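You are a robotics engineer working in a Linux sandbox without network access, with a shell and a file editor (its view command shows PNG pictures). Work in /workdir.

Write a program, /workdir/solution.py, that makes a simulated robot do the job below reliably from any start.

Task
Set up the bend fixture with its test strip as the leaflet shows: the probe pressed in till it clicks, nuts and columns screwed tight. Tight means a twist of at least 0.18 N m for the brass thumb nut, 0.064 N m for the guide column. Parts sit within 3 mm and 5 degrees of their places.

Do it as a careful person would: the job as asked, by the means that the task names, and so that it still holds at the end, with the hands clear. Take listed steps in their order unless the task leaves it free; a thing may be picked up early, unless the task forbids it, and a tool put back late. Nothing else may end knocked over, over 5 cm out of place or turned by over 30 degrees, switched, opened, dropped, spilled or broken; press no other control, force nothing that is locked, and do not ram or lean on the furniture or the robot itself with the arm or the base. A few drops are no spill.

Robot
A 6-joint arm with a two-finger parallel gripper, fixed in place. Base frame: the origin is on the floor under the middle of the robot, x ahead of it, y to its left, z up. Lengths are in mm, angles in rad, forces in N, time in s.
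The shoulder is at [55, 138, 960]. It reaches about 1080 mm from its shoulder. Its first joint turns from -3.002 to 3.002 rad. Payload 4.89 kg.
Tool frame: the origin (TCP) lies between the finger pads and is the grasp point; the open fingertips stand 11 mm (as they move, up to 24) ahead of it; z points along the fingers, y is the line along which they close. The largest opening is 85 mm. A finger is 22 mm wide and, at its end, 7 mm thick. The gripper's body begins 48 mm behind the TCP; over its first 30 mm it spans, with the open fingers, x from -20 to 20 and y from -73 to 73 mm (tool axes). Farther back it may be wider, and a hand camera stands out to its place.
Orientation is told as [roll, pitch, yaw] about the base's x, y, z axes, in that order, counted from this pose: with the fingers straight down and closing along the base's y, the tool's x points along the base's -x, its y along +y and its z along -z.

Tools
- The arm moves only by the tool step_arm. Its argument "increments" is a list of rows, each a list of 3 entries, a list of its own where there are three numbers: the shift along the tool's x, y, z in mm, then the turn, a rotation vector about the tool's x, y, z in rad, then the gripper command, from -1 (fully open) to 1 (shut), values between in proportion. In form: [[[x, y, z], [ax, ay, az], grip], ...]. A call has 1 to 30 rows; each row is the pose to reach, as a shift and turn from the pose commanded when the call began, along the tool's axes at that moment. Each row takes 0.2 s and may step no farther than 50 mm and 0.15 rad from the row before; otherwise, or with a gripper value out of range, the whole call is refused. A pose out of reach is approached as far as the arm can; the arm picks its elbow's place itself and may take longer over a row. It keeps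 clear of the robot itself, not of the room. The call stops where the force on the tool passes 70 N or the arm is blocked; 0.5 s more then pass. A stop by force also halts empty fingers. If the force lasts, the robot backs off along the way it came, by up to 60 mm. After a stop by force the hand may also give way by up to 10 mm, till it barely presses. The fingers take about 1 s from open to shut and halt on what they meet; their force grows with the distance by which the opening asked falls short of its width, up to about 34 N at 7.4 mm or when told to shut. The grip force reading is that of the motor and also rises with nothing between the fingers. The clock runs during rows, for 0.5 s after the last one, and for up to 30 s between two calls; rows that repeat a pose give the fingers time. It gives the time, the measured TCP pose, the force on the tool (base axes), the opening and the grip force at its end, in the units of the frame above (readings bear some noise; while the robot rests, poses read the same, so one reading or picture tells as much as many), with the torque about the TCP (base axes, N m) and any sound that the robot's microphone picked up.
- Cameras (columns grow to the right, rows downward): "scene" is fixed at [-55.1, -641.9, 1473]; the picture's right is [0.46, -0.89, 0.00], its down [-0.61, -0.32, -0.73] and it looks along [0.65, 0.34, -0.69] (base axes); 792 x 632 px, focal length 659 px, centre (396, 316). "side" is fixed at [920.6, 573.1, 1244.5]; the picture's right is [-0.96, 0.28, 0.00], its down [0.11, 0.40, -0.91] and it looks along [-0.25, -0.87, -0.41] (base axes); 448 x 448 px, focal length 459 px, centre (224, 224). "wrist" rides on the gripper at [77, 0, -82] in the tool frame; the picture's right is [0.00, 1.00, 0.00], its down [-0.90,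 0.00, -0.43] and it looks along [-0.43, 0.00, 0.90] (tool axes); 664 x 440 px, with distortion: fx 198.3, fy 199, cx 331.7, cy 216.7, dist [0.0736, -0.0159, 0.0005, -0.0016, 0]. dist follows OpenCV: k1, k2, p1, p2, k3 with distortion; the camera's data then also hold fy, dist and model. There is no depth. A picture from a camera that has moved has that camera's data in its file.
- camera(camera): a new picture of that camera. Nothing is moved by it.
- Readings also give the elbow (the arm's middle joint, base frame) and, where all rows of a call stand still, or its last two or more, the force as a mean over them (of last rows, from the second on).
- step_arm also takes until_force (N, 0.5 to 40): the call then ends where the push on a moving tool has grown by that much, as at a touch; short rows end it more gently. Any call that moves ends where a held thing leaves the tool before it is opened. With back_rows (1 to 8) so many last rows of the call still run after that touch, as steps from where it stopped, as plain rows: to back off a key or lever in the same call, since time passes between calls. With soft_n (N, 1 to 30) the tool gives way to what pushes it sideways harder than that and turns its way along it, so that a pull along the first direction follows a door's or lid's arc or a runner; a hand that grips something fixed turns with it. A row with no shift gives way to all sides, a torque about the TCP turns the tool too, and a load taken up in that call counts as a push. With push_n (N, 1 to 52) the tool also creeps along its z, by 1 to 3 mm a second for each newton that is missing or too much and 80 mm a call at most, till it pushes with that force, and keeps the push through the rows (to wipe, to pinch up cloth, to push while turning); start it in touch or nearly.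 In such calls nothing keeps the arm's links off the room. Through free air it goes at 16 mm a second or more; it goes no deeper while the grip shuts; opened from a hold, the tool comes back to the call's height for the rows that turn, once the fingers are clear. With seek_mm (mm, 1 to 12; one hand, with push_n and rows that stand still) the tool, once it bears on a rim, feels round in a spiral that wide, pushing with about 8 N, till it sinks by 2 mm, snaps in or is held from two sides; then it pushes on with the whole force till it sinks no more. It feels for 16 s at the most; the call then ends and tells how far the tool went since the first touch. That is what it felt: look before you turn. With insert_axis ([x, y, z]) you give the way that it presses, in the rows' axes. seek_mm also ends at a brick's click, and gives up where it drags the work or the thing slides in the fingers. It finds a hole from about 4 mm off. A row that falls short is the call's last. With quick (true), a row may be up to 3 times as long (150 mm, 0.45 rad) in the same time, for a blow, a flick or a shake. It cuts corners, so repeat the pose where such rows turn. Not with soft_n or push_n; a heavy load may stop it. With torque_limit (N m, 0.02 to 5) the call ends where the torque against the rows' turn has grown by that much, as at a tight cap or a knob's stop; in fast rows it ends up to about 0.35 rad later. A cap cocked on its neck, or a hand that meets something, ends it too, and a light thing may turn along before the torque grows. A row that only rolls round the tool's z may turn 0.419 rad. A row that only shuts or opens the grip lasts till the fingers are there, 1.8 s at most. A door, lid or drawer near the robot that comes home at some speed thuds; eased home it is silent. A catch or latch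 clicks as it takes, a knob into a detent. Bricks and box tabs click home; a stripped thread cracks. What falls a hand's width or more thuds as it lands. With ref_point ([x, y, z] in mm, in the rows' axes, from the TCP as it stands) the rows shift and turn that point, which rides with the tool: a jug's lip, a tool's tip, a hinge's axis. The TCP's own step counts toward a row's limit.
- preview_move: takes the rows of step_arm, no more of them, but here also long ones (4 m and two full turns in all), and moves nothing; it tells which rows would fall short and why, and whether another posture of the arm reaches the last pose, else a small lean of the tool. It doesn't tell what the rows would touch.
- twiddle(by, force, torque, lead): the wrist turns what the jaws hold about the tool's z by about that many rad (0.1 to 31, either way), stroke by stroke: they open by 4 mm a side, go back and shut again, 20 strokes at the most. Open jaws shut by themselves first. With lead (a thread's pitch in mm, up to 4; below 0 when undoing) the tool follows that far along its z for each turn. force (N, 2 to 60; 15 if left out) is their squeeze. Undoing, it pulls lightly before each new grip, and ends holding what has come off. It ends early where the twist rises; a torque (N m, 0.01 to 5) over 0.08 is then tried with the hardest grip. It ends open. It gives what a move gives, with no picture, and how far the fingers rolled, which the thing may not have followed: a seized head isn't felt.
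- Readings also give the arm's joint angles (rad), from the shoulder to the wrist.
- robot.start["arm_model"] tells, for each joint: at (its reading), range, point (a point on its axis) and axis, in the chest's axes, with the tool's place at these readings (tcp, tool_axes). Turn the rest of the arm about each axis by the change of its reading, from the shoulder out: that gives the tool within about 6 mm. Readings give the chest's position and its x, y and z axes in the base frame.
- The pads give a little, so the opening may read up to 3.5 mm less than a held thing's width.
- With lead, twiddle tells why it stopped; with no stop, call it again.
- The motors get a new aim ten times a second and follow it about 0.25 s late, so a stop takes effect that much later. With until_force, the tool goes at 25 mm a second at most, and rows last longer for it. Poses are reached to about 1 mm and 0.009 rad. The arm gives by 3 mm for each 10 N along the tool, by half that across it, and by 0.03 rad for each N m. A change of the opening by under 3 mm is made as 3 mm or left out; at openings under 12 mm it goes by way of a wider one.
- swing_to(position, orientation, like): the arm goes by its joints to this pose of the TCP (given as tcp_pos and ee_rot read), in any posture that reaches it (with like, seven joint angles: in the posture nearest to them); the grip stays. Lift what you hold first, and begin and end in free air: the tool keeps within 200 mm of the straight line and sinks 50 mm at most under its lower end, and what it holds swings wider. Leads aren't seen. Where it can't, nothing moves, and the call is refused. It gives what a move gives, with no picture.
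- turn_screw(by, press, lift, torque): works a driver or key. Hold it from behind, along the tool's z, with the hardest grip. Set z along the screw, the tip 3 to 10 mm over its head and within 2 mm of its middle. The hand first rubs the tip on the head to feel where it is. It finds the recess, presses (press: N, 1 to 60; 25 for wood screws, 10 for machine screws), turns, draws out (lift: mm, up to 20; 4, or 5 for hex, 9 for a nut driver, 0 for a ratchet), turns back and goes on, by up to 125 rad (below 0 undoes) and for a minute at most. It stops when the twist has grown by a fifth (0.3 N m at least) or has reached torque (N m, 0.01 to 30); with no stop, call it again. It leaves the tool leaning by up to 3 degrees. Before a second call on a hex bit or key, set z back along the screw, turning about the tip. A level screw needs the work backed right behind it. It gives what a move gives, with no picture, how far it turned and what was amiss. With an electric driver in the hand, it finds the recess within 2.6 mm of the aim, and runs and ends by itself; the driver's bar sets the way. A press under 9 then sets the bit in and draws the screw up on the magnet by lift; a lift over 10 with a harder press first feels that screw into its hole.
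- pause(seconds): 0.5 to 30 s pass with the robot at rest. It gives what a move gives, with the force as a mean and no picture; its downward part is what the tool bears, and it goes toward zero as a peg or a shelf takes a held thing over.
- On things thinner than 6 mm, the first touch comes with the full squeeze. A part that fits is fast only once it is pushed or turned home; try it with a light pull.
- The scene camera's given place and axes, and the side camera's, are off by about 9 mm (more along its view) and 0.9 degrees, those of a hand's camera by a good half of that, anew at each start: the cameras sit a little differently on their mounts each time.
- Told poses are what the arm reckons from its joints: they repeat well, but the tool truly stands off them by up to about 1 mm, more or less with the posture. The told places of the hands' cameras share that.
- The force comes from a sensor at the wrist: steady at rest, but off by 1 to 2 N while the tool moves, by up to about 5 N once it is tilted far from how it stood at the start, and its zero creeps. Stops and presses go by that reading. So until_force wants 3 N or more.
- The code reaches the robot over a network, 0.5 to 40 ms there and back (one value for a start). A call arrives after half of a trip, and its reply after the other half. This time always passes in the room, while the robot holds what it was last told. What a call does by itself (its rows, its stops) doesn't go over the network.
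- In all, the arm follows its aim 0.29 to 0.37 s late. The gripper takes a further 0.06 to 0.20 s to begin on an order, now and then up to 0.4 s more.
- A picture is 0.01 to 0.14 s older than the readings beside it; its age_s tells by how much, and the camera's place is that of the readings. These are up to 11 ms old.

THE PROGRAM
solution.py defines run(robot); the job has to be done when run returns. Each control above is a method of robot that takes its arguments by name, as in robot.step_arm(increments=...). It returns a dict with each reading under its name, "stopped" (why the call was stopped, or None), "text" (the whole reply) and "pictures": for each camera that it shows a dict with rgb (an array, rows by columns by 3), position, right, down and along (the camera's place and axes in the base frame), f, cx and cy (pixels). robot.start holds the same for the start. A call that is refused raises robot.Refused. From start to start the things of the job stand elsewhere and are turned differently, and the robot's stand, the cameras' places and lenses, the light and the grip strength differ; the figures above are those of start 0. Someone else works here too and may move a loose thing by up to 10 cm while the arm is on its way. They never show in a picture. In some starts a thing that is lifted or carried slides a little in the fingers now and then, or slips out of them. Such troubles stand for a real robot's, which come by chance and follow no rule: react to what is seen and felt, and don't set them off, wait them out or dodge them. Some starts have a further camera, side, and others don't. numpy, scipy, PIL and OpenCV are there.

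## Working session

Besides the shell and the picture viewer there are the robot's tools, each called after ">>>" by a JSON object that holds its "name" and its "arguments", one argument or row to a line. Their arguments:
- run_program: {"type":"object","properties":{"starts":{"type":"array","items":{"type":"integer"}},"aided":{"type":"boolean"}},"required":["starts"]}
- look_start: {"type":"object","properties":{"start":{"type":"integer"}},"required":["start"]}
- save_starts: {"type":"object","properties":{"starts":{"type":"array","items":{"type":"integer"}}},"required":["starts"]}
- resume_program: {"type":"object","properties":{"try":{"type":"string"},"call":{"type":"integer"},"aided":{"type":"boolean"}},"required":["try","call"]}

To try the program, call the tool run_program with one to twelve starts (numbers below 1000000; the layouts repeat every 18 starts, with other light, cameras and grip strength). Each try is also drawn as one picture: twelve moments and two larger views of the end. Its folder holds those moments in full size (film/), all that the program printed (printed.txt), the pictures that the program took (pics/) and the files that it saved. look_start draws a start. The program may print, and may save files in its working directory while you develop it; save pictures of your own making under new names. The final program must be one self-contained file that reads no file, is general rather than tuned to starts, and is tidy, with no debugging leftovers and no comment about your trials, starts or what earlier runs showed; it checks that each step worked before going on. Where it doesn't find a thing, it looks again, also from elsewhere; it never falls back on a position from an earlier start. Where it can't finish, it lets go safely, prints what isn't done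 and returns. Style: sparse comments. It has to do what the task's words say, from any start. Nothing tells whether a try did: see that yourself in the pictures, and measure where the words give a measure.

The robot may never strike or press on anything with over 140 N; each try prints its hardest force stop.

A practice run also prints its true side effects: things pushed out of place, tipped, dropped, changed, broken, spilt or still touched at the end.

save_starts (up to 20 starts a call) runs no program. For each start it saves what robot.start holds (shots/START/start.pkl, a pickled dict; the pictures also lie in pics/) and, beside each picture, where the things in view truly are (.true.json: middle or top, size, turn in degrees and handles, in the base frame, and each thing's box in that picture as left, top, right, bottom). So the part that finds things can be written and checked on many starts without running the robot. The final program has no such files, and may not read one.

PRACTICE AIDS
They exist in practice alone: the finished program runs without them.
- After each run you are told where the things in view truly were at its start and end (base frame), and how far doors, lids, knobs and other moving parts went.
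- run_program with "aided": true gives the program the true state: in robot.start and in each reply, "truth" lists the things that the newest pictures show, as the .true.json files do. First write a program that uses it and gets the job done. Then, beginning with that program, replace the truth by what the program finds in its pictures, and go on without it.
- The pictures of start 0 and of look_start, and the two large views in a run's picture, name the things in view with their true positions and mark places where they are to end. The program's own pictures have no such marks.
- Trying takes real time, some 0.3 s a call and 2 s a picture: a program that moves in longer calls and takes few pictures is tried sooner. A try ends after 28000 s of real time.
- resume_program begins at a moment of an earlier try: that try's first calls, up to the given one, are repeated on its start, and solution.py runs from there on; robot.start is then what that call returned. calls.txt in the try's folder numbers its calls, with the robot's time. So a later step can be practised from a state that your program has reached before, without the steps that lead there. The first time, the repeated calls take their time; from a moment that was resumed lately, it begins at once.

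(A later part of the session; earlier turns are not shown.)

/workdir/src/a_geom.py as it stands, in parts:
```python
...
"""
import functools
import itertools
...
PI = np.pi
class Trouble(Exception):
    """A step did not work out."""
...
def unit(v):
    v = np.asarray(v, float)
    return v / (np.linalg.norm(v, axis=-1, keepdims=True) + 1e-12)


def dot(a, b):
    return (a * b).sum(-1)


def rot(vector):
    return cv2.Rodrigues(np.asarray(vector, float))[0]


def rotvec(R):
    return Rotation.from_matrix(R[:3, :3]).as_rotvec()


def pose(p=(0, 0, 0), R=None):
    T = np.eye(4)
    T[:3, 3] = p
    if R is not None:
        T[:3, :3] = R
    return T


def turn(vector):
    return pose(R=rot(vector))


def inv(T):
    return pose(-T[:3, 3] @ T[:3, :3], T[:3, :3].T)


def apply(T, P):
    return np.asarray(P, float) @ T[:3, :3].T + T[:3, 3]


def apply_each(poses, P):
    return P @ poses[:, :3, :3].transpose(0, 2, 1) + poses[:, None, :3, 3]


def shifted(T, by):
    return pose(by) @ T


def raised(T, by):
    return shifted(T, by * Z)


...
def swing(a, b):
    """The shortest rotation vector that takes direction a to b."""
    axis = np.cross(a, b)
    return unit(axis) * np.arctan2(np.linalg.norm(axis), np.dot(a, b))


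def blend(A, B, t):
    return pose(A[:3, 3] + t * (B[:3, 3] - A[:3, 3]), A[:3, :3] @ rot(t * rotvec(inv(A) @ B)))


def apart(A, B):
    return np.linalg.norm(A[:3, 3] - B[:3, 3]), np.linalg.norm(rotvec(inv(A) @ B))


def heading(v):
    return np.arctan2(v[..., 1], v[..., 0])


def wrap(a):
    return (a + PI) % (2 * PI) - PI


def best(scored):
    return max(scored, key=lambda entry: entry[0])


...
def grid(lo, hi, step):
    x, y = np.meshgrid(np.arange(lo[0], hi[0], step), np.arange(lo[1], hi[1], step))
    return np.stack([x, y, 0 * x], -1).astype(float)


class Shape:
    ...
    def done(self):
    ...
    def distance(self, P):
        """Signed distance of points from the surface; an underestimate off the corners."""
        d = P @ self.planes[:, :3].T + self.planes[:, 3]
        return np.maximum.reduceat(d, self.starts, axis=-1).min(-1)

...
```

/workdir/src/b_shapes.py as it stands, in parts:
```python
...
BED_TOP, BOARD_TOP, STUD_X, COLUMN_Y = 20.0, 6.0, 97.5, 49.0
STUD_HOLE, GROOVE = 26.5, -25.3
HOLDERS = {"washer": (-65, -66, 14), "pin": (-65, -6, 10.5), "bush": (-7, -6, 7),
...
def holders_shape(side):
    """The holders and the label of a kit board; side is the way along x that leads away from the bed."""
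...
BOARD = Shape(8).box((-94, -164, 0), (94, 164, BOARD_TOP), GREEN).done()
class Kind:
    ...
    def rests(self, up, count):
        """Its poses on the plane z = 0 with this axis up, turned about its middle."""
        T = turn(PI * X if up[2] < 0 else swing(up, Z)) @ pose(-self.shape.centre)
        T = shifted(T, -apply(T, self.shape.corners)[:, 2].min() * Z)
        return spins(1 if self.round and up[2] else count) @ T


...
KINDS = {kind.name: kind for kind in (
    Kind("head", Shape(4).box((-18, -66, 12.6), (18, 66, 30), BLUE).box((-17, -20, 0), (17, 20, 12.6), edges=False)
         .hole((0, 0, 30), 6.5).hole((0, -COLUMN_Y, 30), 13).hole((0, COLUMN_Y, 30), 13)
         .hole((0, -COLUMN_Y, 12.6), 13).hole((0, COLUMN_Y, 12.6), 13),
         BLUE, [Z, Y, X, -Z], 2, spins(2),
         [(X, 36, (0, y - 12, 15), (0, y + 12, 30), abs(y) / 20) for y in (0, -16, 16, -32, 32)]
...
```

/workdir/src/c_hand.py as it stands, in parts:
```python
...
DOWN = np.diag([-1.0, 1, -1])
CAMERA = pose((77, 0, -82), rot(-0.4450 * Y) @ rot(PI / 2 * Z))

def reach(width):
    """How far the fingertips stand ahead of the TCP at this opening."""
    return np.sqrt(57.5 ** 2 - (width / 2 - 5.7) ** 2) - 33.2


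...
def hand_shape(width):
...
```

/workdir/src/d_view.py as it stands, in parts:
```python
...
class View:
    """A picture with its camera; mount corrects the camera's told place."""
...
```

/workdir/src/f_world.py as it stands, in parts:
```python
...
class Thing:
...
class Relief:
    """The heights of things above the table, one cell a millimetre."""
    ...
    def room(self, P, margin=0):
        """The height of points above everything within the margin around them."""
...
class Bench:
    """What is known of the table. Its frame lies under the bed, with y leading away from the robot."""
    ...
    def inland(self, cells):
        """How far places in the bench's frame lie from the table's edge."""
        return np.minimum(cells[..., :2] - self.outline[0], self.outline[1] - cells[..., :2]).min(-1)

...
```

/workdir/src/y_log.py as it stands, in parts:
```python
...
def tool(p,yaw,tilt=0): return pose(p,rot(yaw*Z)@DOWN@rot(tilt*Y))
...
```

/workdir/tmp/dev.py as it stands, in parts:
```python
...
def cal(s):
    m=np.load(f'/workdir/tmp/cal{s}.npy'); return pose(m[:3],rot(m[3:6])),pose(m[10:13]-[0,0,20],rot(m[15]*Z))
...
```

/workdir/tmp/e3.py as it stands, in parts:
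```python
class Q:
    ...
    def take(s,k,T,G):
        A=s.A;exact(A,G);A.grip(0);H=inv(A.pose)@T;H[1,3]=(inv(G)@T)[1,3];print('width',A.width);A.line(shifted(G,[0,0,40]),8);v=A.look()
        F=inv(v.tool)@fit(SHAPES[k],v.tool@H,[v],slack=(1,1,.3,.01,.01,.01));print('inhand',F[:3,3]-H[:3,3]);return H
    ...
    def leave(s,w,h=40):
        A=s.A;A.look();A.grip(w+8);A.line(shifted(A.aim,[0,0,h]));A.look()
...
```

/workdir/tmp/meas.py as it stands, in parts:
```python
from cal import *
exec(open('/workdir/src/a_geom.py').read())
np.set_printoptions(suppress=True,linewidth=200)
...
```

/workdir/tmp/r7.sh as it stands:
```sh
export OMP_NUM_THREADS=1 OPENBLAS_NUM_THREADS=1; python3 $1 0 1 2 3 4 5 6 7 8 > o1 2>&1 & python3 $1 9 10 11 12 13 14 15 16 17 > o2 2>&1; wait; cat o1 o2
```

```bash
cd /workdir; cat > src/e_arm.py <<'E'

# ---------------------------------------------------------------- the arm

class Kinematics:
    """Closed-form inverse kinematics for the elbow-up posture, with the lengths of the told model."""

    def __init__(self, start):
        model = start["arm_model"]
        chest = pose(start["chest position"], np.array(start["chest axes"]).T)
        P, axes = apply(chest, model["point"]), unit(model["axis"]) @ chest[:3, :3].T
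        P[6] = P[5] + (P[6] - P[5]) @ axes[5] * axes[5]
        flat = P - np.outer((P - P[0]) @ axes[1], axes[1])
        self.base, self.offset = P[0], (P[6] - P[0]) @ axes[1]
        self.upper, self.fore, self.wrist = (np.linalg.norm(flat[j] - flat[i]) for i, j in ((1, 3), (3, 4), (4, 6)))
        self.hand = np.linalg.norm(apply(chest, model["tcp"]) - P[6])
        self.limits = np.delete(np.array(model["range"]), 2, 0) + (0.15, -0.15)
        self.limits[2, 0], self.limits[4] = 0.25, (0.58, 2.56)

    def solve(self, poses):
        """Joint angles and points along the links for tool poses. Beyond reach the elbow comes out straight."""
        x, y, z, tcp = np.moveaxis(np.asarray(poses)[..., :3, :], -1, 0)
        flange = tcp - self.hand * z
        out = flange - self.base
        q1 = heading(out) - np.arcsin(np.minimum(self.offset / np.linalg.norm(out[..., :2], axis=-1), 1))
        u = np.stack([np.cos(q1), np.sin(q1), 0 * q1], -1)
        n = np.cross(Z, u)
        w = unit(np.cross(z, n))
        wrist = flange - self.wrist * w - self.offset * n
        a, b = dot(wrist - self.base, u), dot(wrist - self.base, Z)
        bend = np.clip((a * a + b * b - self.upper ** 2 - self.fore ** 2) / (2 * self.upper * self.fore), -1, 1)
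        q3 = np.arccos(bend)
        q2 = np.arctan2(a, b) - np.arctan2(self.fore * np.sin(q3), self.upper + self.fore * bend)
        q = [q1, q2, q3, q2 + q3 + np.arctan2(dot(z, u), -dot(z, Z)), np.arccos(np.clip(dot(z, n), -1, 1)),
             np.arctan2(dot(w, y), -dot(w, x))]
        elbow = self.base + self.upper * (np.sin(q2)[..., None] * u + np.cos(q2)[..., None] * Z)
        links = [flange, flange - 0.5 * self.wrist * w] + [wrist + k * n for k in (0, 70, 140)]
        links += [wrist + k * (elbow - wrist) for k in (0.15, 0.3, 0.5, 0.75)]
        return np.stack(q, -1), np.stack(links, -2)

    def able(self, poses):
        q, links = self.solve(poses)
        off_stand = np.linalg.norm(links[..., :5, :2], axis=-1).min(-1) > 300
        return off_stand & ((q > self.limits[:, 0]) & (q < self.limits[:, 1])).all(-1)

    def drawn_in(self, poses):
        """The poses, moved toward the robot as far as it takes to reach them."""
        poses = np.array(poses)
        for _ in range(100):
            far = self.solve(poses)[0][:, 2] < self.limits[2, 0] - 0.04
            if not far.any():
                break
            poses[far, :2, 3] -= 3 * unit(poses[far, :2, 3] - self.base[:2])
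        return poses

    def path(self, A, B):
        """Poses on a straight line from A to B, rolling the way that the last joint allows."""
        tip = swing(A[:3, 2], B[:3, 2])
        roll = rotvec((rot(tip) @ A[:3, :3]).T @ B[:3, :3])[2]

        def between(count):
            return [pose(A[:3, 3] + t * (B - A)[:3, 3], rot(t * tip) @ A[:3, :3] @ rot(t * roll * Z))
                    for t in np.linspace(0, 1, count)]

        last = self.solve(between(9))[0][:, 5]
        roll += last[-1] - np.unwrap(last)[-1]
        return between(int(max(apart(A, B)[0] / 27, np.hypot(np.linalg.norm(tip), roll) / 0.135)) + 2)[1:]


class Arm:
    def __init__(self, robot):
        self.robot = robot
        self.kinematics = Kinematics(robot.start)
        self.mount = np.eye(4)
        self.offsets = []
        self.read(robot.start)
        self.aim = self.pose
        self.opening = min(85.0, self.width)

    def read(self, reply):
        self.told = pose(reply["tcp_pos"], Rotation.from_euler("xyz", reply["ee_rot"]).as_matrix() @ DOWN)
        self.pose = shifted(self.told, np.mean(self.offsets, 0)) if self.offsets else self.told
        self.width, self.text = reply["grip_width"], reply["text"]
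        return reply

    def look(self):
        """A wrist picture. Its place is the finer reading of the tool's pose, and sets the frame for all."""
        view = View(self.robot.camera(camera="wrist")["pictures"]["wrist"], self.mount, self.width)
        self.offsets.append(view.tool[:3, 3] - self.told[:3, 3])
        self.pose = view.tool
        return view

    def rows(self, poses, **options):
        """Runs through the poses, one a row. True if nothing stopped it."""
        grip = float(np.clip(1 - self.opening / 42.5, -1, 1))
        for i in range(0, len(poses), 30):
            steps = [inv(self.aim) @ T for T in poses[i:i + 30]]
            reply = self.read(self.robot.step_arm(
                increments=[[T[:3, 3].tolist(), rotvec(T).tolist(), grip] for T in steps], **options))
            self.aim = self.aim @ steps[-1]
            stopped = reply["stopped"] or "out of reach" in self.text
            if stopped or "push_n" in options:
                self.aim = self.pose
                return not stopped
        return True

    def line(self, T, step=20.0, **options):
        shift, angle = apart(self.aim, T)
        n = int(max(shift / step, angle / 0.12)) + 1
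        return self.rows([blend(self.aim, T, (i + 1) / n) for i in range(n)], **options)

    def creep(self, T):
        """Comes down to a pose in two steps, each of which makes up for the error that is left."""
        for height in (3, 0):
            self.aim = self.pose
            self.line(raised(T, height), 8)

    def touch(self, T, force=5.0):
        """Goes straight down till it bears. Gives the height that is left above T."""
        self.line(raised(self.aim, T[2, 3] - 3.5 - self.aim[2, 3]), 1.8, until_force=force)
        return self.pose[2, 3] - T[2, 3]

    def push(self, T, force, seek):
        """Feels round for a hole beneath and pushes into it. Gives the height that is left above T."""
        self.rows([self.aim] * 3, push_n=force, seek_mm=seek, insert_axis=(-self.aim[2, :3]).tolist())
        return self.pose[2, 3] - T[2, 3]

    def grip(self, opening):
        self.opening = opening
        self.rows([self.aim])
        return self.width

    def twiddle(self, torque):
        """Screws on for a while. True once the twist has reached the torque."""
        self.read(self.robot.twiddle(by=25, force=15, torque=torque, lead=PITCH))
        self.aim, self.opening = self.pose, self.width
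        return "rose to the torque" in self.text

E
cat > src/g_plan.py <<'E'

# ---------------------------------------------------------------- planning

STEEPEST = 0.97
# Spare opening, margin around the fingers, and what it costs to make do with so little.
ROOM = ((4, 0, 2.2), (7, 1, 1.0), (10, 2, 0.4), (14, 3, 0.0))

Grasps = collections.namedtuple("Grasps", "poses widths costs")
Stance = collections.namedtuple("Stance", "part tool width opening")
Move = collections.namedtuple("Move", "cost take leave final")


@functools.cache
def grasps_of(kind):
    """Tool poses in a part's own frame; those that cover more of a patch cost less."""
    found, seen = [], set()
    for axis, width, lo, hi, cost in kind.grips:
        patch = np.array(list(itertools.product(*(np.unique(np.linspace(a, b, 9)) for a, b in zip(lo, hi)))))
        for y, pitch in itertools.product((axis, -axis), np.arange(48) * PI / 24):
            z = rot(pitch * y) @ np.roll(axis, 1)
            middle = pose(patch.mean(0), np.c_[np.cross(y, z), y, z])
            key = min(tuple(T.flat) for T in (kind.same @ middle).round(2))
            if key in seen:
                continue
            seen.add(key)
            across, _, along = apply(inv(middle), patch).T
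            depths = np.r_[along.max() + np.array([8, 5, 2.5, 0.4]), along.max() * np.array([0.8, 0.5, 0.25, 0])]
            for aside, depth in itertools.product((0, -4, 4, -8, 8), np.unique(depths.round(1))):
                borne = np.mean(np.clip((depth - along + 1) / 3, 0, 1) * np.clip((12 - abs(across - aside)) / 3, 0, 1))
                G = middle @ pose((aside, 0, depth - reach(width)))
                hand = hand_shape(round(width) + 3)
                if borne > 0.35 and hand.distance(apply(inv(G), kind.shape.points[::5])).min() > 0.5:
                    found.append((G, width, cost + 3 * (1 - borne) + 0.07 * abs(aside) + 0.01 * depth))
    return Grasps(*map(np.array, zip(*found)))


class Site:
    """The ways in which the hand can hold a part at one pose. Room is checked only when a way is asked for."""

    def __init__(self, planner, kind, T, relief, grasps, drop=0.0):
        self.relief, self.grasps, self.drop = relief, grasps, drop
        self.parts = T @ kind.same
        self.tools = self.parts[:, None] @ grasps.poses
        downward = self.tools[..., 2, 2] < -np.cos(STEEPEST)
        tools, kinematics = self.tools[downward], planner.kinematics
        q, links = kinematics.solve(tools)
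        able = kinematics.able(tools) & kinematics.able(raised(tools, 70)) & (relief.room(links, 50).min(-1) > 60)
        cost = 3 * (1 + tools[:, 2, 2]) + 2 * abs(tools[:, 2, 1]) + 0.04 * abs(q[:, 5]) + 2 * (0.55 - q[:, 2]).clip(0)
        for failed in planner.failures:
            cost += (np.linalg.norm((tools - failed)[:, :3, 3], axis=1) < 25) * (dot(tools[:, :3, 1], failed[:3, 1]) > 0.9)
        self.cost = np.full(downward.shape, np.inf)
        self.cost[downward] = np.where(able, cost, np.inf)
        self.least, self.stances = self.cost.min(0), {}

    def stance(self, g):
        if g not in self.stances:
            width, live = round(self.grasps.widths[g]), np.flatnonzero(np.isfinite(self.cost[:, g]))
            self.least[g], self.stances[g] = np.inf, None
            for spare, margin, extra in ROOM:
                shut, wide = hand_shape(width), hand_shape(width + spare)
                for points, around, under in ((shut.fingers, margin, 0.7 - self.drop), (wide.fingers, margin, -self.drop),
                                              (wide.body, 3 + 3 * margin, 2 + 2 * margin)):
                    live = live[self.relief.room(apply_each(self.tools[live, g], points), around).min(-1) > under]
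                if not len(live):
                    break
                s = live[self.cost[live, g].argmin()]
                if self.cost[s, g] + extra < self.least[g]:
                    self.least[g] = self.cost[s, g] + extra
                    self.stances[g] = Stance(self.parts[s], self.tools[s, g], self.grasps.widths[g], width + spare)
        return self.stances[g]


def cheapest(*sites):
    """The cost of the best grasp that serves at all these sites, and its stance at each."""
    while True:
        total = sites[0].grasps.costs + sum(site.least for site in sites)
        g = total.argmin()
        unchecked = [site for site in sites if g not in site.stances]
        if not unchecked or np.isinf(total[g]):
            return total[g], *(site.stances.get(g) for site in sites)
        unchecked[0].stance(g)


class Planner:
    def __init__(self, kinematics, bench):
        self.kinematics, self.bench = kinematics, bench
        self.failures = []

    def clear(self, poses, points, relief):
        poses = np.array(poses)
        return (self.kinematics.solve(poses)[1][..., 2].size and relief.room(apply_each(poses, points), 16).min() > 12
                and relief.room(self.kinematics.solve(poses)[1], 55).min() > 65)

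    def route(self, A, B, points):
        """The lowest way from A to B on which these points of the tool's frame touch nothing."""
        relief, path = self.bench.relief(), self.kinematics.path
        for height in min(A[2, 3], B[2, 3]) + np.arange(0, 400, 12):
            a, b = (raised(T, max(0, height - T[2, 3])) for T in (A, B))
            if self.clear(self.kinematics.drawn_in([a] + path(a, b)), points, relief):
                climb, descent = path(A, a) * int(height > A[2, 3]), path(b, B) * int(height > B[2, 3])
                return self.kinematics.drawn_in(climb + path(a, b) + descent)
        raise Trouble("there is no free way for the arm")

    def lookout(self, point, distance, now, points, facing=None):
        """A tool pose from which the camera sees the point past the fingers."""
        over = np.cross(unit((point - self.kinematics.base) * (1, 1, 0)), Z)
        options = np.array(list(itertools.product((0, 0.2, 0.4, 0.6), np.arange(12) * PI / 6, (0, 30, 60, 100, 160))))
        turns = [rot(tilt * over) @ rot((heading(-now[:3, 0]) + yaw) * Z) @ DOWN for tilt, yaw, _ in options]
        poses = np.array([pose(point - R @ (CAMERA[:3, 3] + (distance + extra) * SIGHT), R)
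                          for R, extra in zip(turns, options[:, 2])])
        if facing is None:
            roll = self.kinematics.solve(poses)[0][:, 5] - self.kinematics.solve(now)[0][5]
        else:
            roll = wrap(heading(poses[:, :3, 0]) - facing)
        cost = 1.5 * options[:, 0] + options[:, 2] / 80 + 0.4 * abs(roll)
        relief, able = self.bench.relief(), self.kinematics.able(poses)
        return next((poses[i] for i in np.argsort(cost) if able[i] and self.clear([poses[i]], points, relief)), None)

    def stops(self, kind, relief, grasps):
        """Sites for setting a part down on a free and handy piece of the table."""
        cells = grid((-540, -210), (540, 160), 4)
        P = apply(self.bench.frame, cells)
        free = ndimage.distance_transform_edt((relief.room(P, 2) > -0.5) & (self.bench.inland(cells) > 15)) * 4
        awkward = (abs(np.linalg.norm((P - self.kinematics.base)[..., :2], axis=-1) - 650) - 70).clip(0)
        merit = np.minimum(free, kind.shape.radius + 45) - 0.03 * np.linalg.norm(cells, axis=-1) - 0.15 * awkward
        spot = P.reshape(-1, 3)[merit.argmax()]
        return [Site(self, kind, shifted(T, spot), relief, grasps)
                for up in kind.ups[:kind.stable] for T in kind.rests(up, 8)]

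    def move(self, part, goal, without=()):
        """The next move of a part: to its goal, or to the table for a better grasp. No goal means out of the way."""
        kind, grasps, relief = part.kind, grasps_of(part.kind), self.bench.relief([part, *without])
        start = Site(self, kind, part.pose, relief, grasps)
        if goal is None:
            return Move(*min((cheapest(start, stop) for stop in self.stops(kind, relief, grasps)), key=first), False)
        end = Site(self, kind, goal, relief, grasps, drop=1.2)
        link = functools.cache(cheapest)
        move = Move(*link(start, end), True)
        stops = self.stops(kind, relief, grasps) if move.cost > 4 else []
        for count in (1, 2):
            for via in itertools.permutations(stops, count) if move.cost > 4 * count else ():
                cost = 2 * count
                for a, b in zip((via[-1], start, *via), (end, *via)):
                    cost += link(a, b)[0] if cost < move.cost else 0
                if cost < move.cost:
                    move = Move(cost, *link(start, via[0])[1:], False)
        return move

E
python3 - <<'E'
p='/workdir/src/g_plan.py'; s=open(p).read()
s=s.replace('''        poses = np.array(poses)
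        return (self.kinematics.solve(poses)[1][..., 2].size and relief.room(apply_each(poses, points), 16).min() > 12
                and relief.room(self.kinematics.solve(poses)[1], 55).min() > 65)
''','''        return (relief.room(apply_each(np.array(poses), points), 16).min() > 12
                and relief.room(self.kinematics.solve(poses)[1], 55).min() > 65)
''')
open(p,'w').write(s)
p='/workdir/src/a_geom.py'; s=open(p).read()
s=s.replace('import functools','import collections\nimport functools')
s=s.replace('''def best(scored):
    return max(scored, key=lambda entry: entry[0])
''','''def first(entry):
    return entry[0]


def best(scored):
    return max(scored, key=first)
''')
open(p,'w').write(s)
p='/workdir/src/c_hand.py'; s=open(p).read()
s=s.replace('''

def reach(''','''SIGHT = rot(-0.2 * Y) @ Z


def reach(''',1)
open(p,'w').write(s)
p='/workdir/src/b_shapes.py'; s=open(p).read()
s=s.replace("STUD_HOLE, GROOVE = 26.5, -25.3","STUD_HOLE, GROOVE, PITCH = 26.5, -25.3, 1.25")
s=s.rstrip('\n')+'''

Step = collections.namedtuple("Step", "name side place parent", defaults=[None])


def pair(name, place):
    return [Step(name, 1, pose(place)), Step(name, -1, turn(PI * Z) @ pose(place))]


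# The leaflet's steps. A place is given in the frame of the bed, or of the part that it names.
STEPS = [Step("probe", 0, pose((0, 0, 10))),
         *pair("block", (STUD_X - STUD_HOLE, 0, BED_TOP)),
         *pair("washer", (STUD_X, 0, 30)),
         *pair("nut", (STUD_X, 0, 32.6)),
         *(Step("roller", side, pose((GROOVE, 0, 29), rot(PI / 2 * X)), "block") for side in (1, -1)),
         *(Step("pin", side, pose((0, 0, 0.5)), "block") for side in (1, -1)),
         Step("strip", 0, pose((0, 0, 55))),
         *pair("column", (0, COLUMN_Y, 9.8)),
         Step("head", 0, pose((0, 0, 59.6))),
         *pair("bush", (0, COLUMN_Y, 75.6)),
         Step("pad", 0, pose((0, 0, 20)), "head")]
# How far above its home a thread takes, and the twist that it gets.
THREADS = {"nut": (7.4, 0.27), "column": (4.8, 0.12)}

'''
open(p,'w').write(s)
E
sed -n 1,12p src/c_hand.py
cat > tmp/p1.py <<'E'
from dev import *
def bench_of(s):
    parts,fr,out=pickle.load(open(f'w{s}.pkl','rb')); B=Bench(cal(s)[1]); B.leaflet.pose=fr[0]
    for side,T in zip((-1,1),fr[1:]): B.boards.append(Thing(BOARD,T)); B.holders.append(Thing(holders_shape(side),T))
    B.ground=Relief(B.frame,[B.bed,B.leaflet]+B.boards+B.holders); B.outline=out
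    B.parts=[Thing(KINDS[n].shape,T,KINDS[n]) for n,T in parts]; return B
tilt=lambda T:round(float(np.degrees(np.arccos(min(1,-T[2,2])))))
def go(s):
    B=bench_of(s);P=Planner(Kinematics(start(s)),B);done={};o=f'{s}:'
    for st in STEPS:
        goal=(done[st.parent,st.side] if st.parent else B.frame)@st.place;done[st.name,st.side]=goal
        c=[p for p in B.parts if p.kind.name==st.name and not p.placed]
        if not c: o+=f' [no {st.name}]'; p=Thing(KINDS[st.name].shape,goal,KINDS[st.name]);p.placed=True;B.parts.append(p); continue
        p=min(c,key=lambda p:np.linalg.norm(p.middle-goal[:3,3]))
        for k in range(4):
            t=time.time();m=P.move(p,goal);t=time.time()-t
            if np.isinf(m.cost): o+=f' [{st.name} NONE {t:.0f}s]';break
            if m.cost>2 or t>3 or not m.final or (st.name in THREADS and tilt(m.leave.tool)): o+=f' {st.name}{"" if m.final else "*"} {m.cost:.1f} {tilt(m.take.tool)}/{tilt(m.leave.tool)} w{m.take.width:.0f}+{m.take.opening-m.take.width:.0f}'+(f' {t:.0f}s' if t>2 else '')+';'
            p.pose=m.leave.part
            if m.final: break
        p.pose=goal;p.placed=True
    print(o,flush=True)
if __name__=='__main__':
  for k in KINDS.values():
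    t=time.time();g=grasps_of(k)
    if sys.argv[1]=='0': print(k.name,len(g.poses),round(time.time()-t,1),end='; ')
  for s in sys.argv[1:]: go(int(s))
E
cd tmp; bash r7.sh p1.py
```

```text
# ---------------------------------------------------------------- the hand

DOWN = np.diag([-1.0, 1, -1])
CAMERA = pose((77, 0, -82), rot(-0.4450 * Y) @ rot(PI / 2 * Z))
SIGHT = rot(-0.2 * Y) @ Z


def reach(width):
    """How far the fingertips stand ahead of the TCP at this opening."""
    return np.sqrt(57.5 ** 2 - (width / 2 - 5.7) ** 2) - 33.2

head 8445 1.7; strip 3811 0.5; pin 3488 0.2; probe 1740 0.2; bush 1776 0.2; nut 1780 0.2; pad 1780 0.2; block 10252 2.8; column 3159 0.4; roller 545 0.1; washer 805 0.1; 0: probe* 7.0 15/15 w20+7; probe 2.8 37/52 w20+14; block* 4.8 15/15 w30+14; roller* 3.3 0/0 w12+14;
1: probe 4.9 47/45 w20+10; nut 3.9 38/52 w27+10;
2: probe* 5.2 0/0 w20+14; probe 2.8 37/52 w20+14;
3: probe 2.8 38/52 w20+14; roller* 4.3 8/7 w12+7;
4: probe 2.9 38/52 w20+14; strip 2.7 30/30 w38+14; column 0.6 23/23 w16+14;
5: probe 3.2 26/52 w20+14; column 0.3 15/15 w16+14;
6: probe* 6.6 8/7 w20+7; probe 2.8 37/52 w20+14; nut 0.2 8/8 w27+14;
7: probe* 5.0 0/0 w20+14; probe 2.8 37/52 w20+14; [no block] nut 1.9 45/45 w27+14;
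8: probe 2.8 38/52 w20+14; block 2.1 11/0 w30+14; [no roller] [no roller]
9: probe* 5.7 15/0 w20+14; probe 2.8 37/52 w20+14; head* 10.1 38/52 w17+14; head 3.8 52/38 w36+14;
10: probe 4.1 38/52 w20+7;
11: probe* 5.1 1/0 w20+14; probe 2.8 37/53 w20+14; column 0.2 7/8 w16+14; head* 10.1 38/52 w17+14; head 3.8 52/38 w36+14;
12: probe 5.0 38/52 w20+4;
13: probe* 7.9 27/22 w20+14; probe 2.8 37/52 w20+14; roller* 6.2 38/37 w12+14; column 0.4 15/15 w16+14; [no head]
14: probe 5.0 38/52 w20+4; block 4.1 41/38 w30+14;
15: probe 2.8 38/52 w20+14; pad* 7.6 52/38 w26+14; pad 3.1 45/45 w26+14;
16: probe* 5.2 0/0 w20+14; probe 2.8 37/53 w20+14;
17: probe 2.8 38/53 w20+14; nut 0.4 15/15 w27+14; [roller NONE 0s]
```

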